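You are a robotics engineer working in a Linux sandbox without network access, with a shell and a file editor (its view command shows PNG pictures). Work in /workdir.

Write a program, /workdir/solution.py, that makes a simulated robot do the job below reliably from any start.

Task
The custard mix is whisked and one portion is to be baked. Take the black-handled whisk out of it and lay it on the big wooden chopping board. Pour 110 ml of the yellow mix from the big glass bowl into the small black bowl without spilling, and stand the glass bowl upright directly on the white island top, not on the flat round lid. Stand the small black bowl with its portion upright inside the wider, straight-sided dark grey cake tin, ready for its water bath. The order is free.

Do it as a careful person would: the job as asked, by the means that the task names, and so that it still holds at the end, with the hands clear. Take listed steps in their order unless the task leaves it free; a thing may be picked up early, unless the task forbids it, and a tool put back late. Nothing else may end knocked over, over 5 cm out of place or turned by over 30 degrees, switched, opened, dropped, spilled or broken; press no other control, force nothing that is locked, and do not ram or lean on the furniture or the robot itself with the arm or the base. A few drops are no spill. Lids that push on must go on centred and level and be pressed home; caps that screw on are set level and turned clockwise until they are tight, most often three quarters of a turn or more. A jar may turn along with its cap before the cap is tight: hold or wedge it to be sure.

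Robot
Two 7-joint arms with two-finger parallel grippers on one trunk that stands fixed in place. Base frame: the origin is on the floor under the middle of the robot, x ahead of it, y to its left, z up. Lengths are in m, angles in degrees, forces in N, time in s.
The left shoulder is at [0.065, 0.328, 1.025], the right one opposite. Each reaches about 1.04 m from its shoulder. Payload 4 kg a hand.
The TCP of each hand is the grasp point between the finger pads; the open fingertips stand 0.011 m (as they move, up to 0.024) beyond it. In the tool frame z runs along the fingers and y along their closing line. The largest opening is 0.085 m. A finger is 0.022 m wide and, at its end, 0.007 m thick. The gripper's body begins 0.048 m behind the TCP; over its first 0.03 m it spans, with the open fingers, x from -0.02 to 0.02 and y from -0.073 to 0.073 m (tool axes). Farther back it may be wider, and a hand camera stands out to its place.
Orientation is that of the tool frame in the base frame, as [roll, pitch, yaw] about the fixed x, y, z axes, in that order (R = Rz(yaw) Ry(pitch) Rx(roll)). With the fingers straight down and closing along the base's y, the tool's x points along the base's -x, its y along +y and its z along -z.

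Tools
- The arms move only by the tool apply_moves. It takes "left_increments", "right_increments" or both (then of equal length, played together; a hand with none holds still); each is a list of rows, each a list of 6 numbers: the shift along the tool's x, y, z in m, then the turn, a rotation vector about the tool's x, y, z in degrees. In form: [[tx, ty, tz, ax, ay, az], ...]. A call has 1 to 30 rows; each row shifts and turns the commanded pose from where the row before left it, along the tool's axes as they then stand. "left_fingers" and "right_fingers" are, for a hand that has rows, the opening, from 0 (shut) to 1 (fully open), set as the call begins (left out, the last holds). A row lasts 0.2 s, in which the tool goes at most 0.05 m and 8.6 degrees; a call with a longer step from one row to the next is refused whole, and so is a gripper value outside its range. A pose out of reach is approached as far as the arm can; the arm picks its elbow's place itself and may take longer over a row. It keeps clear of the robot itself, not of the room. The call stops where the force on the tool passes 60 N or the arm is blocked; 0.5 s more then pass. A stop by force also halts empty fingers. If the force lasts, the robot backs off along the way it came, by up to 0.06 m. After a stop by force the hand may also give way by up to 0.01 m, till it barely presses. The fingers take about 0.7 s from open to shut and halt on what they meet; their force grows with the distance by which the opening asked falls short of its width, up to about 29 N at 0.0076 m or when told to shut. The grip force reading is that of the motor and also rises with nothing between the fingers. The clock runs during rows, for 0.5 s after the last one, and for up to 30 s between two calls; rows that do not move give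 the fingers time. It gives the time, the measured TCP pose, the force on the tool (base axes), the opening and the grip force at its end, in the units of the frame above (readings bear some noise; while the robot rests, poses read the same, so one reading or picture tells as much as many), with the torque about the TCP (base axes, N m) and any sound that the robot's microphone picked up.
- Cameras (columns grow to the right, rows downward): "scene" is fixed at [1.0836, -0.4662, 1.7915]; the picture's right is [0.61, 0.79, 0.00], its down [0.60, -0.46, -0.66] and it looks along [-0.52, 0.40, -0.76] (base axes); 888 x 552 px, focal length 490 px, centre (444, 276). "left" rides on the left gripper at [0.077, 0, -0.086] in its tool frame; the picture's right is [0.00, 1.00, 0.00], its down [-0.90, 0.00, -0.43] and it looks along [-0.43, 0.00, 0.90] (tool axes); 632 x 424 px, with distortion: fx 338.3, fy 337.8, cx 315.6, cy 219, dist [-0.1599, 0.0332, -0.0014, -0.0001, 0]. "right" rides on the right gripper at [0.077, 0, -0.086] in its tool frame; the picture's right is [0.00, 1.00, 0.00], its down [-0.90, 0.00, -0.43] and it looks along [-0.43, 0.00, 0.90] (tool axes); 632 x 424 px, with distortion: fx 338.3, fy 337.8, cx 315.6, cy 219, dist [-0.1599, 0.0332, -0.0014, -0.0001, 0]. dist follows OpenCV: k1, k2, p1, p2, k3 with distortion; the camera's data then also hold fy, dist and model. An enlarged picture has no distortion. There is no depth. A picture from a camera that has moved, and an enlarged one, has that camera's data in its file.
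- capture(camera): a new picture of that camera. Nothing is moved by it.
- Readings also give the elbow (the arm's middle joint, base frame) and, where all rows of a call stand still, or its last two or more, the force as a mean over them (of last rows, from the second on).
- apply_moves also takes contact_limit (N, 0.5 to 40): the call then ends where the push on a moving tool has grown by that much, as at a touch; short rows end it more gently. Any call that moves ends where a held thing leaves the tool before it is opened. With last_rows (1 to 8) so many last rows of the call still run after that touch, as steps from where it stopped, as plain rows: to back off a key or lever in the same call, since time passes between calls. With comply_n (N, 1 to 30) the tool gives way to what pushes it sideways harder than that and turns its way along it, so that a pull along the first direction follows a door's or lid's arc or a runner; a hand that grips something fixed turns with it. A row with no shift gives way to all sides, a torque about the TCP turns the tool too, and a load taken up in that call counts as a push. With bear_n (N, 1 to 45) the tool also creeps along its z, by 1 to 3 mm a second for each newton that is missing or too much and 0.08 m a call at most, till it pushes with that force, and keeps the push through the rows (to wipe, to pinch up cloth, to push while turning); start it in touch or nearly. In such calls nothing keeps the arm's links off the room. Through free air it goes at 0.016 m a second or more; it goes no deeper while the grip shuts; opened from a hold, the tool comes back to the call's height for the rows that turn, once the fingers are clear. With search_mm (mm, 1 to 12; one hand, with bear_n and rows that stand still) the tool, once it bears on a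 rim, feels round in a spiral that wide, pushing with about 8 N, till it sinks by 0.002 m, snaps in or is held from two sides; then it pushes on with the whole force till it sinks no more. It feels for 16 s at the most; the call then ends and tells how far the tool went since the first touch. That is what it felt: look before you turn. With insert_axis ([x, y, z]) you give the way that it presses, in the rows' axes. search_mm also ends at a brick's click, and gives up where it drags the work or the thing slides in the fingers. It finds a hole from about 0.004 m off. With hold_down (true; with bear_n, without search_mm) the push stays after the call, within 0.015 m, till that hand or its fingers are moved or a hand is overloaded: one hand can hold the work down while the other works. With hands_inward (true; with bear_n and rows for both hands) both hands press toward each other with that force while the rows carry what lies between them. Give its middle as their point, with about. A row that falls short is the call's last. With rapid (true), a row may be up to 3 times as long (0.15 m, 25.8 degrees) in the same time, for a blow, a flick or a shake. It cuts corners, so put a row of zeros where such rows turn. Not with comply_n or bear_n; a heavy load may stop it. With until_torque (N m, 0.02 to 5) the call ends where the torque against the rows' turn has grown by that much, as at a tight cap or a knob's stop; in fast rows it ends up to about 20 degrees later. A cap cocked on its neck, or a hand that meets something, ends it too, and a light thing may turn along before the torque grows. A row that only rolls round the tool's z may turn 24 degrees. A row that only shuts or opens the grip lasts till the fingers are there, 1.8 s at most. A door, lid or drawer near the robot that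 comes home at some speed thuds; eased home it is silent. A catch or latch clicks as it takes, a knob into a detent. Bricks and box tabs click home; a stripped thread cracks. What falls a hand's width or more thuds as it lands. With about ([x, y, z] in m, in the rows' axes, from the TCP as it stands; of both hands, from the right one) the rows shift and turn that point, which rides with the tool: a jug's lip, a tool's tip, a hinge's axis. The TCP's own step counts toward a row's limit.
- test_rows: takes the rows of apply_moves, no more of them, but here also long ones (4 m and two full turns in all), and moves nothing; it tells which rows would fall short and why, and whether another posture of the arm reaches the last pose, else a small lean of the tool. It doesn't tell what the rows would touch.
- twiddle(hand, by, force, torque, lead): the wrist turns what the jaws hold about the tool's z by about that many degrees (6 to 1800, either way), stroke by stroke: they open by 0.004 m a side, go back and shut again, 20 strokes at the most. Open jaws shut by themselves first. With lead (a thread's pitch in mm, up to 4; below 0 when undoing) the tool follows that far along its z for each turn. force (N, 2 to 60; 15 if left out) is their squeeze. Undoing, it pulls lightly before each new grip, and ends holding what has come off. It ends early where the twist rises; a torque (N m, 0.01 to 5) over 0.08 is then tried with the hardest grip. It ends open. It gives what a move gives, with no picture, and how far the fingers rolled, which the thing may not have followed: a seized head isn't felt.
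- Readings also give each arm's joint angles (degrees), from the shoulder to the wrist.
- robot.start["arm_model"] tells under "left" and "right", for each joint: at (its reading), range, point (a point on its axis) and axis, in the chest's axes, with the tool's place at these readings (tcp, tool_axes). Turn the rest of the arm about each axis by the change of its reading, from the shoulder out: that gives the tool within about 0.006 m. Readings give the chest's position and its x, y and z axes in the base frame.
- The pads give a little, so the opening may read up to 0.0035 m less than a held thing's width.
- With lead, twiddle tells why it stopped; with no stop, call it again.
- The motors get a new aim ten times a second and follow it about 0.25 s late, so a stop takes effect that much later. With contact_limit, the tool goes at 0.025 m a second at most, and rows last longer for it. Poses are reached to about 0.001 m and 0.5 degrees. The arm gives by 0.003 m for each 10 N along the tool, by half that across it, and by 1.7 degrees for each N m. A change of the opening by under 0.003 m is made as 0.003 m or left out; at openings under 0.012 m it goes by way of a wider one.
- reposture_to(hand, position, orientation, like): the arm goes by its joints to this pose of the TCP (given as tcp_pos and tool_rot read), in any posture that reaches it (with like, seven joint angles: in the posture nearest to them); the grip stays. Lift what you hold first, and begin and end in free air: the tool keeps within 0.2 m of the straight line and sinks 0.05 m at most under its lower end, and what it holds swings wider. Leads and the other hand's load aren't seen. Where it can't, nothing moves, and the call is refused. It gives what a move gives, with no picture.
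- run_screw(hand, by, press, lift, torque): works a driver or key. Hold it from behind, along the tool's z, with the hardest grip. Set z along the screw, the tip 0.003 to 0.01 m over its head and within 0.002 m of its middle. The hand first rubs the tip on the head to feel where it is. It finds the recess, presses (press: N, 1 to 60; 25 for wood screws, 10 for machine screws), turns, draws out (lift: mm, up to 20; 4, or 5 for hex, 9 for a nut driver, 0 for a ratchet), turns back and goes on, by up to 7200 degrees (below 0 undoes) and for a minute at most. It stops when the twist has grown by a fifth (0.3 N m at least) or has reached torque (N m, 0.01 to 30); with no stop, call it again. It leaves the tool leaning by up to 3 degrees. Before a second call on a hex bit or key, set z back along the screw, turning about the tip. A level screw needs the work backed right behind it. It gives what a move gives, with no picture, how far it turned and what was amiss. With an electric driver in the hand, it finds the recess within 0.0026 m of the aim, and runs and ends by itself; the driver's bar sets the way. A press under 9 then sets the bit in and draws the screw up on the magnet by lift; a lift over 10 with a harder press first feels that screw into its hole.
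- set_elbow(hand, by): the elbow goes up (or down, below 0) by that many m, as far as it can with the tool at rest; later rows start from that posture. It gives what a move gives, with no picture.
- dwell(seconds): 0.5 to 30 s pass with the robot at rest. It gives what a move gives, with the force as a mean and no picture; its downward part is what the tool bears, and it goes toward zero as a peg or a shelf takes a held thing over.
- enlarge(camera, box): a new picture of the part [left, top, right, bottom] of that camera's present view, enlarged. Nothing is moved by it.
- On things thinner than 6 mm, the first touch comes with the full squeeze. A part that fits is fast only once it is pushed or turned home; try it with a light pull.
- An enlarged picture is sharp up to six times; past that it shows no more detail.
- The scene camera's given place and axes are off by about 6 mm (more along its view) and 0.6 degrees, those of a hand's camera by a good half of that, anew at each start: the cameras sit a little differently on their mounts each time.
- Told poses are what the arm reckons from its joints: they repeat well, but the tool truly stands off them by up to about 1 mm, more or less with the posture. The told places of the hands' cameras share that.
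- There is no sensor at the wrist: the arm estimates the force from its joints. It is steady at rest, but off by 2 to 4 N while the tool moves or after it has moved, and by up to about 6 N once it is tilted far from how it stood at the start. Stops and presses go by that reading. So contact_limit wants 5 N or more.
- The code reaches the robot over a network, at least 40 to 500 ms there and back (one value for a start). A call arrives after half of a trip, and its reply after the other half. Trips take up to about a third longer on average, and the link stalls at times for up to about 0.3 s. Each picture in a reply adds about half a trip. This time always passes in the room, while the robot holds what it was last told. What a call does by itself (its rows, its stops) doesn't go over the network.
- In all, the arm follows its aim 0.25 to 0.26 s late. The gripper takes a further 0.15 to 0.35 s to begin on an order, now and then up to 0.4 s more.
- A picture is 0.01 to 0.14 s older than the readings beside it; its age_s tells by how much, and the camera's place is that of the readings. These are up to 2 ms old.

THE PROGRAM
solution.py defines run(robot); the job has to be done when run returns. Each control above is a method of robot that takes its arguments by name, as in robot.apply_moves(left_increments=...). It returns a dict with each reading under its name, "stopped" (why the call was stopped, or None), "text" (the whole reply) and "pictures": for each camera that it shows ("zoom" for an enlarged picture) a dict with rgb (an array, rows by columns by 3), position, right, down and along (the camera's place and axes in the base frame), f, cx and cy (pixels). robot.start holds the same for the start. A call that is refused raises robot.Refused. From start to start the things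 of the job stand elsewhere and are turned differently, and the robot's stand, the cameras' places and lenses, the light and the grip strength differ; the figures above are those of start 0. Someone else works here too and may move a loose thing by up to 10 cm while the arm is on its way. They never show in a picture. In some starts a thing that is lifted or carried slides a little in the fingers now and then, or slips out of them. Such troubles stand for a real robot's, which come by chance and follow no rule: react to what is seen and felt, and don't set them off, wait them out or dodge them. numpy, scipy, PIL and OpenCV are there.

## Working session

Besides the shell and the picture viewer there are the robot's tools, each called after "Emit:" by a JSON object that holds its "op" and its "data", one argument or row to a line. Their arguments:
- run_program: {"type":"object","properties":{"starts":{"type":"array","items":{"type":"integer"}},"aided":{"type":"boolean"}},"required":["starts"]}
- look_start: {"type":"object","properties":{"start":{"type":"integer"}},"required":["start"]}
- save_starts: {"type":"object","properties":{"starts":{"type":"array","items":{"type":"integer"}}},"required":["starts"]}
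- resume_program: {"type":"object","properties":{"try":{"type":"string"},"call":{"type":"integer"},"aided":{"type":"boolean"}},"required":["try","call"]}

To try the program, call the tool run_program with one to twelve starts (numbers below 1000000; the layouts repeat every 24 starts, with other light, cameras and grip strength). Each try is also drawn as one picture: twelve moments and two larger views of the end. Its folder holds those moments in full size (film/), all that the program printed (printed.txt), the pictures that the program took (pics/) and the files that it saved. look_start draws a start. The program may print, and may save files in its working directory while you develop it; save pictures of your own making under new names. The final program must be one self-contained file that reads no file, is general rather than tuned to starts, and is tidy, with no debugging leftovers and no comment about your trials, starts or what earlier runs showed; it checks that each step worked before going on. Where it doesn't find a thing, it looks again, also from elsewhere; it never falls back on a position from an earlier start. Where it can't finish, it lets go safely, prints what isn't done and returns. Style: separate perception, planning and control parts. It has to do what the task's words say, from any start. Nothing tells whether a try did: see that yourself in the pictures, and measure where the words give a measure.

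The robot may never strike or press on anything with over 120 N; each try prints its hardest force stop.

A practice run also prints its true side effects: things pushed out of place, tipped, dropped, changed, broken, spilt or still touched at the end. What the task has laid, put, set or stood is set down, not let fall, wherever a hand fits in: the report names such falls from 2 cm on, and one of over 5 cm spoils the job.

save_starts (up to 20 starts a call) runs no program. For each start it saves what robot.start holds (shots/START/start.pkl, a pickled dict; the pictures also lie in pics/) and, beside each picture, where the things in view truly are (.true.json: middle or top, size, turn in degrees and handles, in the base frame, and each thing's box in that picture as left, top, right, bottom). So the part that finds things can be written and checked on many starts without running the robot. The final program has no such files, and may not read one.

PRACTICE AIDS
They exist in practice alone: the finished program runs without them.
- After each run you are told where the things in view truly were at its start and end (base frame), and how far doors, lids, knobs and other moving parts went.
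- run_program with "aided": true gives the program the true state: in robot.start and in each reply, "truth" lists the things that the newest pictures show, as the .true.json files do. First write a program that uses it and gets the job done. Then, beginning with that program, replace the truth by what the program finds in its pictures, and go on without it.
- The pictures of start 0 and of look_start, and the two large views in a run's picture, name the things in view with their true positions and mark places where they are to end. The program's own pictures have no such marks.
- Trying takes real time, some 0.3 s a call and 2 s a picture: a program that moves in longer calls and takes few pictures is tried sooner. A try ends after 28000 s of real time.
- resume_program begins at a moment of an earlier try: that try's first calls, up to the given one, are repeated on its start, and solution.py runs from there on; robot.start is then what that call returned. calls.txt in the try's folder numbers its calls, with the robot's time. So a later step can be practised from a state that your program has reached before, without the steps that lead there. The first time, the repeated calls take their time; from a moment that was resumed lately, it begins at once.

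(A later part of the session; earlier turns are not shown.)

```bash
cd /workdir; cat src/2_planning.py
```

```text
# ======================================================================================
# Planning: from places to poses of the hands, and from levels to tilts
# ======================================================================================

TRAVEL = TOP + 0.24           # empty fingers pass over everything at this height
CARRY = TOP + 0.10            # the foot of a carried bowl passes over the others at this height
CAMERA = np.array([0.077, 0.0, -0.086])
SIGHT = unit([-0.24, 0.0, 0.97])              # a line of sight well clear of the fingers, in tool axes
LIP_SHORT, BELLY_GAP = 0.020, 0.006           # lip short of the black bowl's middle, belly over its rim
LEAST_MARGIN = 6.0                            # to a joint's limit

# A pinch on a rim: where, the slope of the wall there, the opening before it and the least width it reads.
Pinch = namedtuple("Pinch", "radius depth slope opening thinnest")
PINCHES = {GLASS.name: Pinch(0.1075, 0.011, 19.0, 0.45, 0.003), BLACK.name: Pinch(0.0615, 0.002, 13.0, 0.38, 0.0008)}


class Arm:
    """Kinematic model of one arm."""

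    def __init__(self, start, hand):
        model = start["arm_model"][hand]
        chest = pose_of(start["chest position"], np.transpose(start["chest axes"]))
        self.rest, self.limits = np.radians(model["at"]), np.radians(model["range"])
        self.limits[3, 0] = np.radians(15.0)
        self.points = carried(chest, model["point"])
        self.axes = unit(model["axis"]) @ chest[:3, :3].T
        self.tool = chest @ pose_of(model["tcp"], axes_from(model["tool_axes"][2], np.array(model["tool_axes"][0])))
        self.shoulder = self.points[1]

    def forward(self, joints):
        """Pose of the tool, and a point and the direction of each joint's axis."""
        turns = Rotation.from_rotvec(self.axes * (joints - self.rest)[:, None]).as_matrix()
        moved, points, axes = np.eye(4), [], []
        for point, axis, rotation in zip(self.points, self.axes, turns):
            points.append(carried(moved, point))
            axes.append(moved[:3, :3] @ axis)
            moved = moved @ pose_of(point - rotation @ point, rotation)
        return moved @ self.tool, np.array(points), np.array(axes)

    def solve(self, pose, joints=None):
        """Joint angles that come nearest to a pose, away from their limits."""
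        if joints is None:
            joints = np.radians([self.bearing(pose[:3, 3]) * self.axes[0, 2], 20, 0, 90, 0, 50, -40])
        middle, half = self.limits.mean(1), np.ptp(self.limits, axis=1) / 2
        for count in range(50):
            tool, points, axes = self.forward(joints)
            miss = np.append(pose[:3, 3] - tool[:3, 3], 0.3 * np.radians(turn_vector(pose[:3, :3] @ tool[:3, :3].T)))
            jacobian = np.vstack([np.cross(axes, tool[:3, 3] - points).T, 0.3 * axes.T])
            inverse = jacobian.T @ np.linalg.inv(jacobian @ jacobian.T + 1e-4 * np.eye(6))
            inward = -0.25 * ((joints - middle) / half) ** 9 * (count < 40)
            step = inverse @ miss + inward - inverse @ (jacobian @ inward)
            joints = np.clip(joints + step * min(1.0, 0.3 / (np.abs(step).max() + 1e-9)), *self.limits.T)
            if np.abs(step).max() < 0.003:
                break
        return joints

    def reaches(self, poses):
        """Whether the arm takes these poses one after the other, at ease and under the lamp."""
        joints = None
        for pose in poses:
            joints = self.solve(pose, joints)
            tool, points, _ = self.forward(joints)
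            distance, angle = pose_gap(tool, pose)
            margin = np.degrees(np.abs(self.limits - joints[:, None]).min())
            too_high = np.any((points[:, 0] > 0.47) & (points[:, 2] > HEADROOM))
            if distance > 0.002 or angle > 1.0 or margin < LEAST_MARGIN or too_high:
                return False
        return True

    def bearing(self, point):
        return azimuth_of(point - self.shoulder)


def straight(start, goal, stride=0.04, spin=7.0):
    """Poses along a straight line, one for each row."""
    distance, angle = pose_gap(start, goal)
    count = int(max(distance / stride, angle / spin)) + 1
    return [blend(start, goal, (k + 1) / count) for k in range(count)]


def eased(start, goal, stride=0.011, spin=1.7):
    """Like straight, but starting and ending gently."""
    distance, angle = pose_gap(start, goal)
    count = min(30, int(max(distance / stride, angle / spin)) + 2)
    return [blend(start, goal, (1 - np.cos(np.pi * (k + 1) / count)) / 2) for k in range(count)]


def overhead(start, goal):
    """A path that rises, crosses above everything on the island and comes down to the goal."""
    if level_distance(start[:3, 3], goal[:3, 3]) < 0.02 and pose_gap(start, goal)[1] < 10:
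        return straight(start, goal)
    stops = [start, *(shifted(pose, max(0.0, TRAVEL - pose[2, 3]) * UP) for pose in (start, goal)), goal]
    return [pose for a, b in zip(stops, stops[1:]) if not np.allclose(a, b) for pose in straight(a, b)]


def leaning(heading, lean):
    """Tool axes with the fingers down and leaning forward, and the camera in front."""
    return tipped(heading, -lean) @ np.diag([1.0, -1.0, -1.0])


def station(arm):
    """Where a hand waits, out of the way of the other."""
    side = np.sign(arm.shoulder[1])
    return pose_of([0.38, 0.06 + 0.32 * side, TRAVEL + 0.04], leaning(0.0, 25.0))


def viewpoint(arm, target):
    """A pose from which the hand's camera looks down at a point; None if the arm has none."""
    for lean in (30.0, 15.0, 45.0, 0.0, 60.0):
        axes = leaning(0.5 * arm.bearing(target), lean)
        sight, mount = axes @ SIGHT, axes @ CAMERA
        distance = max(0.24, (TRAVEL + mount[2] - target[2]) / -sight[2])
        pose = pose_of(target - distance * sight - mount, axes)
        if arm.reaches([pose]):
            return pose
    return None


def survey_points(arm):
    """Points to look at, one after the other, to see all of an arm's side of the island."""
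    side = np.sign(arm.shoulder[1])
    return [np.array([x, side * y, TOP + 0.05]) for x, y in
            ((0.5, 0.3), (0.68, 0.34), (0.66, 0.1), (0.5, 0.05), (0.85, 0.15), (0.55, 0.5))]


# ---- the whisk -----------------------------------------------------------------------

def whisk_grip(arm, handle, axis):
    """Pose of the fingers astride the handle, a little toward the wires; None if out of reach."""
    point = handle + 0.02 * axis + 0.004 * UP
    point[2] = max(point[2], TOP + 0.027)
    facing = axis if axis @ radial(0.5 * arm.bearing(point)) > 0 else -axis
    for lean in (0.0, 10.0, 20.0, 30.0):
        pose = pose_of(point, leaning(azimuth_of(facing), lean))
        if arm.reaches([shifted(pose, 0.06 * UP), pose]):
            return pose
    return None


def with_wires_raised(grip, axis):
    """Tool axes that bring the whisk just past level, since it droops in the fingers."""
    slope = np.degrees(np.arcsin(-axis[2]))
    return turn(unit(np.cross(axis, UP)) * (slope + 4.0)) @ grip[:3, :3]


def whisk_lay(arm, axes, axis, board):
    """Pose of the hand that lays the whisk slantwise across the middle of the board; or None."""
    slants = azimuth_of(board[:3, 0]) + np.array([-55.0, 55.0, 125.0, -125.0])
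    swings = (slants - azimuth_of(axis) + 180.0) % 360.0 - 180.0
    for swing in sorted(swings, key=lambda angle: abs(azimuth_of(turn(angle * UP) @ axes[:, 0]) + 20.0)):
        point = board[:3, 3] - (WHISK_MIDDLE - 0.02) * radial(azimuth_of(axis) + swing)
        pose = pose_of(point + 0.026 * UP, turn(swing * UP) @ axes)
        if arm.reaches([shifted(pose, (TRAVEL - pose[2, 3]) * UP), pose]):
            return pose
    return None


def lies_on(board, handle, axis):
    ends = carried(np.linalg.inv(board), handle + np.array([[-0.035], [0.2]]) * axis)
    return np.all(np.abs(ends[:, :2]) < np.array(BOARD_SIZE) / 2) and abs(handle[2] - BOARD_TOP - 0.015) < 0.025


# ---- the bowls -----------------------------------------------------------------------

def rim_grip(vessel, azimuth, lean):
    """Pose of a hand that pinches the wall at an azimuth, leaning along the rim; in the rim's frame."""
    pinch = PINCHES[vessel.name]
    out, slope, lean = radial(azimuth), np.radians(pinch.slope), np.radians(lean)
    down = -UP * np.cos(slope) - out * np.sin(slope)
    ahead = np.cross(out, UP) * np.sign(azimuth)
    return pose_of(pinch.radius * out - pinch.depth * UP,
                   axes_from(down * np.cos(lean) + ahead * np.sin(lean), ahead))


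def off_the_rim(vessel, rim, grip, distance=0.05):
    """The hand's pose drawn back along the wall until its fingertips are over the rim."""
    slope = np.radians(PINCHES[vessel.name].slope)
    back = UP * np.cos(slope) + unit(grip[:3, 3] * [1, 1, 0]) * np.sin(slope)
    return rim @ shifted(grip, distance * back)


GLASS_GRIPS = {"left": rim_grip(GLASS, 105.0, 45.0), "right": rim_grip(GLASS, -105.0, 45.0)}


def can_hold_glass(arms, rims):
    """Whether both hands can hold the glass bowl in these poses, clear of the robot itself."""
    columns = [np.zeros(3), *(arm.shoulder for arm in arms.values())]
    return (min(level_distance(rim[:3, 3], column) for rim in rims for column in columns) > 0.21
            and all(arms[hand].reaches([rim @ GLASS_GRIPS[hand] for rim in rims]) for hand in HANDS))


def glass_heading(arms, foot):
    """Which way the hands face when they take up or put down the glass bowl there; or None."""
    for heading in (0.0, 15.0, -15.0, 30.0, -30.0):
        if can_hold_glass(arms, [rim_frame(GLASS, foot + rise * UP, heading) for rise in (CARRY - TOP, 0.0)]):
            return heading
    return None


def pouring_pose(bowl, heading, tilt):
    """Pose of the glass bowl's rim when its lip is over the black bowl that has this foot point."""
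    axes = tipped(heading, tilt)
    front = np.insert(GLASS.outside - [0.0, rim_of(GLASS)[1]], 1, 0.0, axis=1) @ axes.T
    middle = bowl - LIP_SHORT * radial(heading) - front[-1]
    middle[2] = bowl[2] + rim_of(BLACK)[1] + BELLY_GAP - front[:, 2].min()
    return pose_of(middle, axes)


def pouring_heading(arms, bowl, steepest):
    """Which way to pour into the black bowl, tipping up to the given tilt; or None."""
    for heading in (0.0, 15.0, 30.0, -15.0, 45.0, -30.0, 60.0):
        if can_hold_glass(arms, [pouring_pose(bowl, heading, tilt) for tilt in (15.0, 28.0, steepest)]):
            return heading
    return None


def black_bowl_ways(arms, start, goal, neighbours):
    """Ways to move the black bowl between two foot points: the grips, and the headings at both ends."""
    def heading_at(arm, grip, foot, others):
        for heading in 0.5 * arm.bearing(foot) + np.array([0.0, 25.0, -25.0, 50.0, -50.0]):
            low, high = (rim_frame(BLACK, foot + rise * UP, heading) @ grip for rise in (0.0, CARRY - TOP))
            free = all(level_distance(low[:3, 3], place) > rim_of(vessel)[0] + 0.04 for vessel, place in others)
            if free and arm.reaches([high, low]):
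                return heading
        return None

    for hand in sorted(HANDS, key=lambda hand: level_distance(arms[hand].shoulder, (start + goal) / 2)):
        outward = np.sign(arms[hand].shoulder[1])
        for lean, side in ((25.0, outward), (25.0, -outward), (12.0, outward), (32.0, outward), (0.0, outward)):
            grip = rim_grip(BLACK, 90.0 * side, lean)
            headings = heading_at(arms[hand], grip, start, neighbours), heading_at(arms[hand], grip, goal, ())
            if None not in headings:
                yield {hand: grip}, headings


def free_spots(places, room, board, keep_off, near):
    """Places on the island top with room to spare, the best first; keep_off lists (point, distance)."""
    over_board = np.abs(carried(np.linalg.inv(board), places)[..., :2]) - np.array(BOARD_SIZE) / 2
    room = np.minimum(room, np.linalg.norm(np.maximum(over_board, 0.0), axis=-1) - 0.115)
    for point, distance in keep_off:
        room = np.minimum(room, level_distance(places, point) - distance)
    merit = np.where(room > 0.0, np.minimum(room, 0.03) + 0.05 * (1.0 - level_distance(places, near)), 0.0)
    for _ in range(40):
        place, best = best_of(places, merit)
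        if best <= 0.0:
            return
        merit[level_distance(places, place) < 0.025] = 0.0
        yield place


# ---- the pour ------------------------------------------------------------------------

TILTS = np.arange(5.0, 66.0)
CAPACITIES = np.array([volume_below(GLASS, -GLASS.inside[-1, 0] * np.sin(np.radians(tilt)), tilt)
                       for tilt in TILTS])


def brimming_tilt(volume):
    """The tilt at which so much custard stands level with the lip of the glass bowl."""
    return float(np.interp(-volume, -CAPACITIES, TILTS))


class Flow:
    """How custard runs over the lip. Many guesses at the fill and the runniness are weighed by the levels seen."""

    STEP, HEAD, DELAY = 0.1, 50.0, 0.6      # s; ml over the lip at which a guess's rate holds; s until it shows
    FAST, SLOW = 11.0, 3.5                  # ml/s at most, and at the end

    def __init__(self, fill, poured, time, tilt):
        self.fills, self.rates = (grid.ravel() for grid in np.meshgrid(fill + np.arange(-240.0, 160.0, 3.0),
                                                                       [6.0, 8.0, 10.0, 13.0, 17.0]))
        self.doubt = np.log1p(((self.fills - fill) / 40.0) ** 2) + (np.log(self.rates / 10.0) / 0.35) ** 2
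        self.before = poured
        self.tilts, self.sightings = [(time, tilt)], []

    def tipped(self, begin, end, tilt):
        self.tilts += [(begin, self.tilts[-1][1]), (end, tilt)]

    def saw(self, time, sighting):
        self.sightings.append((time, sighting))

    def estimate(self, time):
        """What will have left the glass bowl by then, the flow, and the likeliest fill and rate."""
        times = np.arange(self.tilts[0][0], time + self.STEP, self.STEP)
        rooms = np.interp(np.interp(times, *np.transpose(self.tilts)), TILTS, CAPACITIES)
        gone = np.zeros((len(times) + 1, len(self.fills)))
        for k, room in enumerate(rooms):
            excess = np.maximum(self.fills - gone[k] - room, 0.0)
            gone[k + 1] = gone[k] + self.STEP * self.rates * (excess / self.HEAD) ** 1.5
        cost, errors = self.doubt.copy(), []
        for moment, (_, covered, volume) in self.sightings:
            expected = self.before + gone[np.searchsorted(times, moment - self.DELAY)]
            if volume is None:
                miss = np.maximum(12.0 - expected if covered else expected - 25.0, 0.0) / 6.0
            else:
                miss = (volume - expected) / (2.5 + 0.25 * max(0.0, 55.0 - volume))
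                errors.append((moment, volume - expected))
            cost += np.exp((moment - time) / 8.0) * 4.0 * (np.sqrt(1.0 + miss ** 2 / 2.0) - 1.0)
        best = cost.argmin()
        recent = [error[best] for moment, error in errors[-3:] if moment > errors[-1][0] - 2.0]
        slip = np.median(recent) if recent else 0.0
        return (self.before + gone[-2, best] + slip, (gone[-1, best] - gone[-2, best]) / self.STEP,
                self.fills[best] + self.before + slip, self.rates[best])

    def wanted_tilt(self, time):
        """The tilt that gives a brisk flow at that time, yet lets it die down as the portion fills."""
        poured, _, fill, rate = self.estimate(time)
        fast, slow = (self.HEAD * (flow / rate) ** (2 / 3) for flow in (self.FAST, self.SLOW))
        return brimming_tilt(fill - min(poured + fast, PORTION + slow))
```

```bash
cd /workdir; sed -n 1,330p src/3_control.py
```

```text
# ======================================================================================
# Control: moving the robot and checking each step
# ======================================================================================

FELL_SHORT = "a pose was out of reach"


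class Body:
    """The robot's hands and cameras, with the pose last asked of each hand."""

    def __init__(self, robot):
        self.robot, self.state = robot, robot.start
        self.computed, self.pictures, self.trips = process_time(), 0, [0.2]
        self.arms = {hand: Arm(robot.start, hand) for hand in HANDS}
        self.aim = {hand: self.tool(hand) for hand in HANDS}
        self.first_tools, self.mount_errors = dict(self.aim), {hand: np.zeros(3) for hand in HANDS}
        self.first_views = {camera: self.view_of(camera, picture)
                            for camera, picture in robot.start["pictures"].items()}

    @property
    def trip(self):
        """How long a call takes there and back."""
        return float(np.median(self.trips))

    @property
    def time(self):
        """The robot's time now, reckoned on from its last reading."""
        return self.state["time_s"] + process_time() - self.computed + self.trip * (0.5 + 1.5 * self.pictures)

    def note(self, state, lasted=None):
        """Keep a call's readings; one that lasted a known time also tells how long the network takes."""
        if lasted is not None:
            lost = state["time_s"] - self.state["time_s"] - lasted - (process_time() - self.computed)
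            self.trips.append(max(0.04, lost / (1.0 + 1.5 * self.pictures)))
        self.state, self.computed, self.pictures = state, process_time(), 0

    def tool(self, hand):
        axes = Rotation.from_euler("xyz", self.state[f"{hand}_tool_rot"], degrees=True).as_matrix()
        return pose_of(self.state[f"{hand}_tcp_pos"], axes)

    def width(self, hand):
        return self.state[f"{hand}_grip_width"]

    def view_of(self, camera, picture, covers=()):
        if camera not in HANDS:
            return View(picture, covers)
        tool = self.tool(camera)
        return View(picture, [*finger_corners(tool, self.width(camera)), *covers],
                    tool[:3, :3] @ self.mount_errors[camera])

    def calibrate(self, hand, seen, true):
        """Correct the place of a hand's camera by where it sees a point whose true place is known."""
        self.mount_errors[hand] = self.mount_errors[hand] + self.tool(hand)[:3, :3].T @ (true - seen)

    def view(self, camera, covers=(), box=None):
        """A new picture, or an enlarged part of one."""
        reply = self.robot.capture(camera=camera) if box is None else self.robot.enlarge(camera=camera, box=box)
        self.pictures += 1
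        return self.view_of(camera, reply["pictures"][camera if box is None else "zoom"], covers)

    def box_around(self, hand, points):
        """The part of a hand camera's picture in which these points now lie."""
        view = self.first_views[hand]
        pixels = view.project(carried(self.first_tools[hand] @ np.linalg.inv(self.tool(hand)), points))
        low = np.clip(pixels.min(0), 0, view.size - 60)
        high = np.clip(pixels.max(0), low + 60, view.size)
        return [int(value) for value in (*low, *high)]

    def play(self, paths, opening=None, **options):
        """Run the hands through lists of poses, a row for each; returns why they stopped short, or None."""
        count = max(len(path) for path in paths.values())
        for first in range(0, count, 30):
            call = dict(options)
            for hand, path in paths.items():
                poses = [self.aim[hand], *(path[min(k, len(path) - 1)] for k in range(first, min(count, first + 30)))]
                steps = [np.linalg.inv(a) @ b for a, b in zip(poses, poses[1:])]
                call[f"{hand}_increments"] = [[*step[:3, 3].tolist(), *turn_vector(step[:3, :3]).tolist()]
                                              for step in steps]
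                if opening is not None:
                    call[f"{hand}_fingers"] = opening
                self.aim[hand] = poses[-1]
            self.note(self.robot.apply_moves(**call), None if options else 0.2 * (len(poses) - 1) + 0.5)
            gaps = np.array([pose_gap(self.aim[hand], self.tool(hand)) for hand in paths])
            reason = self.state["stopped"] or (FELL_SHORT if np.any(gaps > [0.012, 6.0]) else None)
            if reason:
                self.aim.update({hand: self.tool(hand) for hand in paths})
                return reason
        return None

    def move(self, goals, stride=0.04, **options):
        """Move the hands straight to their goals; returns why they stopped short, or None."""
        return self.play({hand: straight(self.aim[hand], goal, stride) for hand, goal in goals.items()}, **options)

    def travel(self, goals, opening=None):
        """Bring empty hands to their goals over everything on the island; tells whether they arrived."""
        self.aim.update({hand: self.tool(hand) for hand in goals})
        return not self.play({hand: overhead(self.aim[hand], goal) for hand, goal in goals.items()}, opening)

    def set_fingers(self, hands, opening):
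        self.play({hand: [self.aim[hand]] * 5 for hand in hands}, opening)

    def wait(self, seconds):
        self.note(self.robot.dwell(seconds=seconds))

    def stand_by(self, hands=HANDS):
        """Bring empty hands to their stations, in the posture that all plans start from."""
        for hand in hands:
            goal, here = station(self.arms[hand]), self.tool(hand)
            posture = np.degrees(self.arms[hand].solve(goal))
            distance, angle = pose_gap(here, goal)
            if distance > 0.01:
                self.travel({hand: goal if angle < 100.0 else pose_of(goal[:3, 3], here[:3, :3])})
            if np.abs(posture - self.state[f"{hand}_joint angles"]).max() > 20.0:
                angles = Rotation.from_matrix(goal[:3, :3]).as_euler("xyz", degrees=True)
                with suppress(self.robot.Refused):
                    self.note(self.robot.reposture_to(hand=hand, position=goal[:3, 3].tolist(),
                                                      orientation=angles.tolist(), like=posture.tolist()))
                self.aim[hand] = self.tool(hand)

    def look(self, hand, target):
        """A view down at a point from an empty hand; None if the hand can't get there."""
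        pose = viewpoint(self.arms[hand], target)
        return self.view(hand) if pose is not None and self.travel({hand: pose}, 0.0) else None


class Hold:
    """A bowl that one hand or both pinch by its rim."""

    def __init__(self, body, vessel, hands, rim):
        self.body, self.vessel, self.hands = body, vessel, list(hands)
        self.origin, self.stands, self.grips = rim, True, {}
        self.assume(rim)

    def assume(self, rim):
        """Take this for the present pose of the rim."""
        self.grips = {hand: np.linalg.inv(rim) @ self.body.aim[hand] for hand in self.hands}

    @property
    def rim(self):
        hand = self.hands[0]
        return self.body.aim[hand] @ np.linalg.inv(self.grips[hand])

    @property
    def pinching(self):
        """The hands that still have the wall between their fingers."""
        return [hand for hand in self.hands if self.body.width(hand) > PINCHES[self.vessel.name].thinnest]

    def view(self, camera, box=None):
        """A view past the held bowl."""
        return self.body.view(camera, [hull_of(self.vessel, self.rim)], box)

    def play(self, rims, **options):
        return self.body.play({hand: [rim @ grip for rim in rims] for hand, grip in self.grips.items()}, **options)

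    def follow(self, rims, **options):
        """Move the bowl through poses of its rim; returns why it stopped short, or None."""
        self.stands = False
        reason = self.play(rims, **options) if self.pinching == self.hands else None
        if self.pinching != self.hands:
            raise Trouble(f"the {self.vessel.name} slipped from the fingers")
        return reason

    def carry(self, goal):
        reason = self.follow(eased(self.rim, goal))
        if reason == FELL_SHORT:
            reason = self.follow(eased(self.rim, goal))
        if reason:
            raise Trouble(f"the {self.vessel.name} could not be carried on: {reason}")

    def hover(self, place, heading):
        """Carry the bowl upright to high above a place."""
        self.carry(rim_frame(self.vessel, np.append(place[:2], CARRY), heading))

    def lift(self):
        """Raise the bowl from where it is to the height at which it is carried."""
        self.hover(self.rim[:3, 3], azimuth_of(self.rim[:3, 0]))

    def sink(self, foot):
        """Lower the bowl until something bears it; returns how high that is over the foot point's height."""
        def height():
            return self.rim[2, 3] - rim_of(self.vessel)[1] - foot[2]

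        for _ in range(2):
            near = shifted(self.rim, -max(0.0, height() - 0.012) * UP)
            path = straight(self.rim, near, 0.005) + straight(near, shifted(near, -0.032 * UP), 0.002)
            self.play(path, contact_limit=3.0 + 3.0 * len(self.hands))
            if height() < 0.012:
                break
        self.stands = True
        return height()

    def lower(self, foot, heading):
        """Lower the hovering bowl until it stands; tells whether that was at the height of the foot point."""
        self.carry(rim_frame(self.vessel, foot + (0.08 if self.vessel is BLACK else 0.025) * UP, heading))
        return self.sink(foot) < 0.012

    def release(self):
        """Open the fingers and draw them back, though not before the bowl stands on something."""
        if self.pinching and not self.stands:
            self.sink(TOP * UP)
        rim = self.rim
        self.body.set_fingers(self.hands, PINCHES[self.vessel.name].opening)
        self.body.move({hand: off_the_rim(self.vessel, rim, grip) for hand, grip in self.grips.items()}, 0.01)


class GlassHold(Hold):
    """The glass bowl between both hands, whose cameras tell how it sags or slides in the fingers."""

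    def __init__(self, body, rim):
        super().__init__(body, GLASS, HANDS, rim)
        self.views = {}

    def inspect(self):
        """Look how the bowl lies in the hands; returns the volume of custard in it, or None."""
        self.views = {hand: self.body.view(hand) for hand in HANDS}
        seen = find_held_glass(self.views, self.rim)
        if seen is None:
            return None
        self.assume(seen)
        return custard_in_glass(self.views, seen)


class Pour:
    """Tips the held glass bowl over the black bowl until the portion is in it."""

    def __init__(self, hold, bowl, poured):
        self.body, self.hold = hold.body, hold
        self.bowl, self.poured = bowl, poured
        self.heading, self.tilt, self.fill = 0.0, 0.0, None
        self.looks = 0

    def pose(self, tilt):
        return pouring_pose(self.bowl, self.heading, tilt)

    def line_up(self):
        """Bring the lip over the black bowl, tipped to a little short of pouring."""
        self.fill = self.hold.inspect() or self.hold.inspect()
        if self.fill is None:
            raise Trouble("the custard in the glass bowl can't be made out")
        self.heading = pouring_heading(self.body.arms, self.bowl, brimming_tilt(self.fill - PORTION - 80.0))
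        if self.heading is None:
            raise Trouble("the black bowl stands out of reach for pouring")
        for short, rise in ((11.0, 0.01), (5.0, 0.0)):
            self.hold.carry(shifted(self.pose(brimming_tilt(self.fill) - short), rise * UP))
            self.fill = max(self.hold.inspect() or self.fill, self.fill - 60.0)
            seen = black_bowl_under_lip(self.hold.views, self.bowl)
            if seen is None:
                raise Trouble("the black bowl is not under the lip")
            self.bowl = seen
        self.tilt = brimming_tilt(self.fill) - 2.0
        self.hold.carry(self.pose(self.tilt))

    def sight(self, flow):
        """Read the level, through each hand's camera in turn; None if the black bowl is not where it was."""
        for _ in HANDS:
            self.looks += 1
            hand = HANDS[self.looks % 2]
            view = self.hold.view(hand, self.body.box_around(hand, hull_of(BLACK, rim_frame(BLACK, self.bowl), 0.02)))
            taken = self.body.time - self.body.trip - view.age
            sighting = custard_in_black_bowl(view, self.bowl)
            if sighting and level_distance(sighting.foot, self.bowl) < 0.018:
                flow.saw(taken, sighting)
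                return sighting
        return None

    def tip(self, flow, tilt, rows):
        path = [self.pose(angle) for angle in np.linspace(self.tilt, tilt, rows + 1)[1:]]
        reason = self.hold.follow(path)
        self.tilt = tilt
        reached = self.body.state["time_s"] - 0.25
        flow.tipped(reached - 0.2 * rows, reached, tilt)
        return reason

    def stream(self, flow):
        """Pour until the portion is about to be reached; tells whether all went as planned."""
        deadline, cycle = self.body.time + 45.0, 0.6
        while self.body.time < deadline:
            begun = self.body.time
            if self.sight(flow) is None:
                return False
            cycle = 0.5 * (cycle + min(self.body.time - begun, 1.2))
            poured, rate, _, _ = flow.estimate(self.body.time + cycle + 0.45)
            if poured + 0.5 * cycle * rate > PORTION - 1.0:
                return True
            tilt = min(flow.wanted_tilt(self.body.time + 2.0 * cycle + 0.8), self.tilt + 2.0, 60.0)
            if abs(tilt - self.tilt) > 0.15 and poured + (2.0 * cycle + 0.9) * rate < PORTION:
                if self.tip(flow, tilt, 2 if tilt - self.tilt < 1.0 else 4):
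                    return False
        return False

    def run(self):
        """Pour, let the level settle and top up if need be."""
        self.line_up()
        flow = Flow(self.fill, self.poured, self.body.time, self.tilt)
        for _ in range(3):
            steady = self.stream(flow)
            self.tip(flow, self.tilt - 5.0, 3)
            self.body.wait(1.0)
            volumes = [sighting.volume for sighting in (self.sight(flow) for _ in HANDS) if sighting and sighting.volume]
            self.poured = float(np.mean(volumes)) if volumes else flow.estimate(self.body.time)[0]
            if self.poured > PORTION - 5.0:
                return
            if not steady:
                raise Trouble("the pour was broken off")


class Job:
    """The steps of the job, and where the things were last seen."""

    def __init__(self, robot):
        self.body = Body(robot)
        self.finders = {GLASS.name: find_glass,
                        BLACK.name: lambda view, *where: find_dark_vessel(view, BLACK, *where),
                        TIN.name: lambda view, *where: find_dark_vessel(view, TIN, *where)}
        views = self.body.first_views
        self.places = {}
        for name, find in self.finders.items():
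            cameras = ("left", "right", "scene") if name == BLACK.name else ("scene", "left", "right")
            self.places[name] = next((foot for foot in (find(views[camera]) for camera in cameras)
                                      if foot is not None), None)
        self.board = find_board(views["scene"])
        self.lid, self.poured = None, 0.0

    # ---- finding things ----

    def search(self, what, guess, find):
        """Look for a thing where it is expected, then over the island with one hand and the other."""
        hands = HANDS if guess is None or guess[1] > 0.1 else HANDS[::-1]
        for hand, other in (hands, hands[::-1]):
```

```bash
cd /workdir; sed -n 330,800p src/3_control.py
```

```text
        for hand, other in (hands, hands[::-1]):
            self.body.stand_by([other])
            expected = [] if guess is None else [np.append(guess[:2], TOP + 0.05)]
            for target in expected + survey_points(self.body.arms[hand]):
                view = self.body.look(hand, target)
                found = None if view is None else find(view, target, 0.18)
                if found is not None:
                    return found
        raise Trouble(f"the {what} was not found")

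    def locate(self, vessel):
        self.places[vessel.name] = self.search(vessel.name, self.places[vessel.name], self.finders[vessel.name])
        return self.places[vessel.name]

    def locate_whisk(self, hand, targets):
        """Middle and direction of the whisk's handle, looked for from two sides at one point after the other."""
        for target in targets:
            views = [self.body.look(hand, target + [0.0, side, 0.0]) for side in (-0.06, 0.06)]
            whisk = None if None in views else find_whisk(views, target[2])
            if whisk is not None:
                return whisk
        raise Trouble("the whisk was not found")

    # ---- the whisk ----

    def take_whisk(self, hand, handle, axis):
        """Grip the handle; returns the hand's pose, or None if the handle was not caught."""
        grip = whisk_grip(self.body.arms[hand], handle, axis)
        if grip is None:
            raise Trouble("the whisk lies out of reach")
        above = shifted(grip, 0.055 * UP)
        if not self.body.travel({hand: above}, 0.75) or not handle_is_at(self.body.view(hand), handle, axis):
            return None
        self.body.move({hand: grip}, 0.01, contact_limit=8.0)
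        if self.body.aim[hand][2, 3] < grip[2, 3] + 0.008:
            self.body.set_fingers([hand], 0.0)
            if self.holds_whisk(hand):
                return self.body.aim[hand]
            self.body.set_fingers([hand], 0.75)
        self.body.move({hand: above})
        return None

    def holds_whisk(self, hand):
        return 0.012 < self.body.width(hand) < 0.04

    def lay_whisk(self, hand, grip, axis):
        """Lift the gripped whisk, let it drain and lay it on the board; ends early if it slips out."""
        body = self.body
        axes = with_wires_raised(grip, axis)
        goal = whisk_lay(body.arms[hand], axes, axis, self.board)
        if goal is None:
            body.set_fingers([hand], 0.75)
            raise Trouble("the board lies out of reach")
        raised = pose_of(np.append(grip[:2, 3], TRAVEL - 0.02), axes)
        draining = blend(grip, raised, 0.6)
        lift = straight(grip, draining, 0.012, 4.0) + [draining] * 12 + straight(draining, raised, 0.012, 4.0)
        if body.play({hand: lift}) or not self.holds_whisk(hand):
            return
        for _ in range(3):
            if body.move({hand: shifted(goal, (TRAVEL - 0.02 - goal[2, 3]) * UP)}, 0.03):
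                break
            board = find_board(body.view(hand), self.board[:3, 3], 0.12)
            if board is None or level_distance(board[:3, 3], self.board[:3, 3]) < 0.035:
                break
            goal, self.board = shifted(goal, board[:3, 3] - self.board[:3, 3]), board
        if not self.holds_whisk(hand):
            return
        body.move({hand: pose_of(np.append(body.aim[hand][:2, 3], goal[2, 3] + 0.025), goal[:3, :3])}, 0.02)
        body.move({hand: shifted(body.aim[hand], -0.04 * UP)}, 0.003, contact_limit=6.0)
        body.set_fingers([hand], 0.6)
        body.move({hand: body.aim[hand] @ pose_of([0.0, 0.0, -0.07])}, 0.02)

    def move_whisk(self):
        self.body.stand_by()
        self.board = self.search("chopping board", None if self.board is None else self.board[:3, 3], find_board)
        hand = "left" if self.board[1, 3] > 0.0 else "right"
        glass = self.places[GLASS.name]
        glass = self.locate(GLASS) if glass is None else glass
        targets = [glass + 0.16 * radial(azimuth) + 0.12 * UP for azimuth in (180.0, 120.0, 240.0, 60.0, 300.0, 0.0)]
        targets += [point + 0.02 * UP for point in survey_points(self.body.arms[hand])]
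        last = []
        for _ in range(7):
            handle, axis = self.locate_whisk(hand, last + targets)
            if lies_on(self.board, handle, axis):
                return
            grip = self.take_whisk(hand, handle, axis)
            if grip is not None:
                self.lay_whisk(hand, grip, axis)
                last = [np.append(self.body.tool(hand)[:2, 3], BOARD_TOP + 0.015)]
        raise Trouble("the whisk could not be laid on the board")

    # ---- the bowls ----

    def confirm(self, vessel, rim, hands):
        """Foot point of a standing bowl as the hands see it from over their grips; None if it has gone."""
        views = {hand: self.body.view(hand) for hand in hands}
        foot = rim[:3, 3] - rim_of(vessel)[1] * UP
        if vessel is BLACK:
            return find_dark_vessel(*views.values(), BLACK, foot, 0.13)
        middles = rim_seen_by_each(views, rim)
        if middles is None:
            return None
        middle = np.mean(list(middles.values()), axis=0)
        for hand, seen in middles.items():
            self.body.calibrate(hand, seen, np.append(middle[:2], rim[2, 3]))
        return np.append(middle[:2], foot[2])

    def pinch(self, vessel, heading, grips):
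        """Shut the fingers on a standing bowl's rim; returns the rim's pose, or None if it was not caught."""
        body, pinch = self.body, PINCHES[vessel.name]

        def above(rim):
            return {hand: off_the_rim(vessel, rim, grip) for hand, grip in grips.items()}

        for _ in range(3):
            expected = self.places[vessel.name]
            rim = rim_frame(vessel, expected, heading)
            foot = self.confirm(vessel, rim, grips) if body.travel(above(rim), pinch.opening) else None
            if foot is None:
                return None
            self.places[vessel.name] = foot
            if level_distance(expected, foot) < 0.018:
                break
        else:
            return None
        rim = rim_frame(vessel, foot, heading)
        body.move(above(rim))
        if not body.move({hand: rim @ grip for hand, grip in grips.items()}, 0.01, contact_limit=8.0):
            body.set_fingers(grips, 0.0)
            if all(pinch.thinnest < body.width(hand) < 0.014 for hand in grips):
                return rim
            body.set_fingers(grips, pinch.opening)
        body.move(above(rim), 0.01)
        return None

    def take_glass(self):
        for _ in range(4):
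            self.body.stand_by()
            heading = glass_heading(self.body.arms, self.locate(GLASS))
            if heading is None:
                raise Trouble("the glass bowl stands out of reach")
            rim = self.pinch(GLASS, heading, GLASS_GRIPS)
            if rim is not None:
                self.lid = self.places[GLASS.name] if self.lid is None else self.lid
                return GlassHold(self.body, rim)
        raise Trouble("the glass bowl could not be taken")

    def stand_glass(self, hold):
        """Stand the held glass bowl on a free part of the island top, or else back where it was."""
        home, facing = np.append(hold.origin[:2, 3], TOP), azimuth_of(hold.origin[:3, 0])
        keep_off = [(self.lid, LID_RADIUS + GLASS.outside[0, 0] + 0.018),
                    *((self.places[vessel.name], rim_of(vessel)[0] + 0.165) for vessel in (BLACK, TIN))]
        if tilt_of(hold.rim) > 10.0:
            hold.carry(shifted(hold.rim, 0.012 * UP))
        hold.hover(home, facing)
        hold.inspect()
        places, clearance = clearance_map([hold.view(camera) for camera in ("scene", *HANDS)])
        spots = free_spots(places, clearance - 0.065, self.board, keep_off, home)
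        if level_distance(home, self.lid) > keep_off[0][1]:
            spots = chain([home], spots)
        ways = ((spot, glass_heading(self.body.arms, spot)) for spot in spots)
        for spot, heading in chain(islice((way for way in ways if way[1] is not None), 3), [(home, facing)]):
            with suppress(Trouble):
                hold.lift()
                hold.hover(spot, heading)
                hold.inspect()
                if hold.lower(spot, heading):
                    self.places[GLASS.name] = spot
                    return

    @contextmanager
    def glass_in_hands(self):
        """Lift the glass bowl and, whatever happens meanwhile, stand it on the island top again."""
        hold = self.take_glass()
        try:
            hold.lift()
            yield hold
        finally:
            with suppress(Trouble):
                self.stand_glass(hold)
            hold.release()

    def move_black_bowl(self, goal, track=None):
        """Stand the black bowl on a foot point; track tells from a view of the scene where that now is."""
        for attempt in range(4):
            start = self.locate(BLACK)
            neighbours = [(vessel, self.places[vessel.name]) for vessel in (GLASS, TIN)]
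            ways = list(islice(black_bowl_ways(self.body.arms, start, goal, neighbours), attempt + 1))
            if not ways:
                raise Trouble("the black bowl stands out of reach")
            grips, (first, last) = ways[-1]
            self.body.stand_by([hand for hand in HANDS if hand not in grips])
            rim = self.pinch(BLACK, first, grips)
            if rim is None:
                continue
            hold = Hold(self.body, BLACK, grips, rim)
            try:
                for _ in range(4):
                    hold.lift()
                    hold.hover(goal, last)
                    seen = track(hold.view("scene")) if track else None
                    if seen is not None and level_distance(seen, goal) > 0.008:
                        goal = seen
                    elif hold.lower(goal, last):
                        self.places[BLACK.name] = goal
                        return
                hold.lift()
                hold.hover(rim[:3, 3], first)
                hold.lower(start, first)
            except Trouble:
                self.places[BLACK.name] = np.append(hold.rim[:2, 3], TOP)
            finally:
                hold.release()
        raise Trouble("the black bowl could not be moved")

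    def make_room_to_pour(self):
        """Move the black bowl if the two hands could not pour into it where it stands."""
        def handy(foot):
            return pouring_heading(self.body.arms, foot, 40.0) is not None

        bowl = self.locate(BLACK)
        if handy(bowl):
            return
        places, clearance = clearance_map([self.body.view(camera) for camera in ("scene", *HANDS)], bowl)
        keep_off = [(self.places[GLASS.name], LID_RADIUS + 0.07), (self.places[TIN.name], rim_of(TIN)[0] + 0.08)]
        spot = next(filter(handy, free_spots(places, clearance - 0.05, self.board, keep_off, bowl)), None)
        if spot is None:
            raise Trouble("there is no place to pour")
        self.move_black_bowl(spot)

    def pour_portion(self):
        for tries_left in (2, 1, 0):
            self.locate(TIN)
            self.make_room_to_pour()
            try:
                with self.glass_in_hands() as hold:
                    pour = Pour(hold, self.places[BLACK.name], self.poured)
                    try:
                        pour.run()
                    finally:
                        self.poured, self.places[BLACK.name] = pour.poured, pour.bowl
                return
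            except Trouble:
                if not tries_left:
                    raise

    def check_glass(self):
        """See that the glass bowl stands clear of the lid, and move it if it does not."""
        for _ in range(3):
            if level_distance(self.locate(GLASS), self.lid) > LID_RADIUS + GLASS.outside[0, 0]:
                return
            with self.glass_in_hands():
                pass
        raise Trouble("no free place was found for the glass bowl")

    def stand_in_tin(self):
        for _ in range(3):
            tin = self.locate(TIN)
            floor, before = tin + TIN.inside[0, 1] * UP, find_dark_vessel(self.body.view("scene"), TIN, tin)

            def track(view):
                now = find_dark_vessel(view, TIN, tin)
                return None if now is None or before is None else floor + now - before

            self.move_black_bowl(floor, track)
            if self.search(TIN.name, self.places[BLACK.name], portion_in_tin):
                return
        raise Trouble("the black bowl is not in the tin")


def run(robot):
    job = Job(robot)
    steps = [("the whisk is not on the board", job.move_whisk),
             ("the portion is not poured", job.pour_portion),
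             ("the glass bowl does not stand on the island top", job.check_glass),
             ("the black bowl does not stand in the cake tin", job.stand_in_tin)]
    for index, (_, step) in enumerate(steps):
        try:
            step()
        except (Trouble, robot.Refused) as trouble:
            print(f"Stopped: {trouble}.")
            print("Not done:", "; ".join(undone for undone, _ in steps[index:]))
            break
    job.body.stand_by()
```

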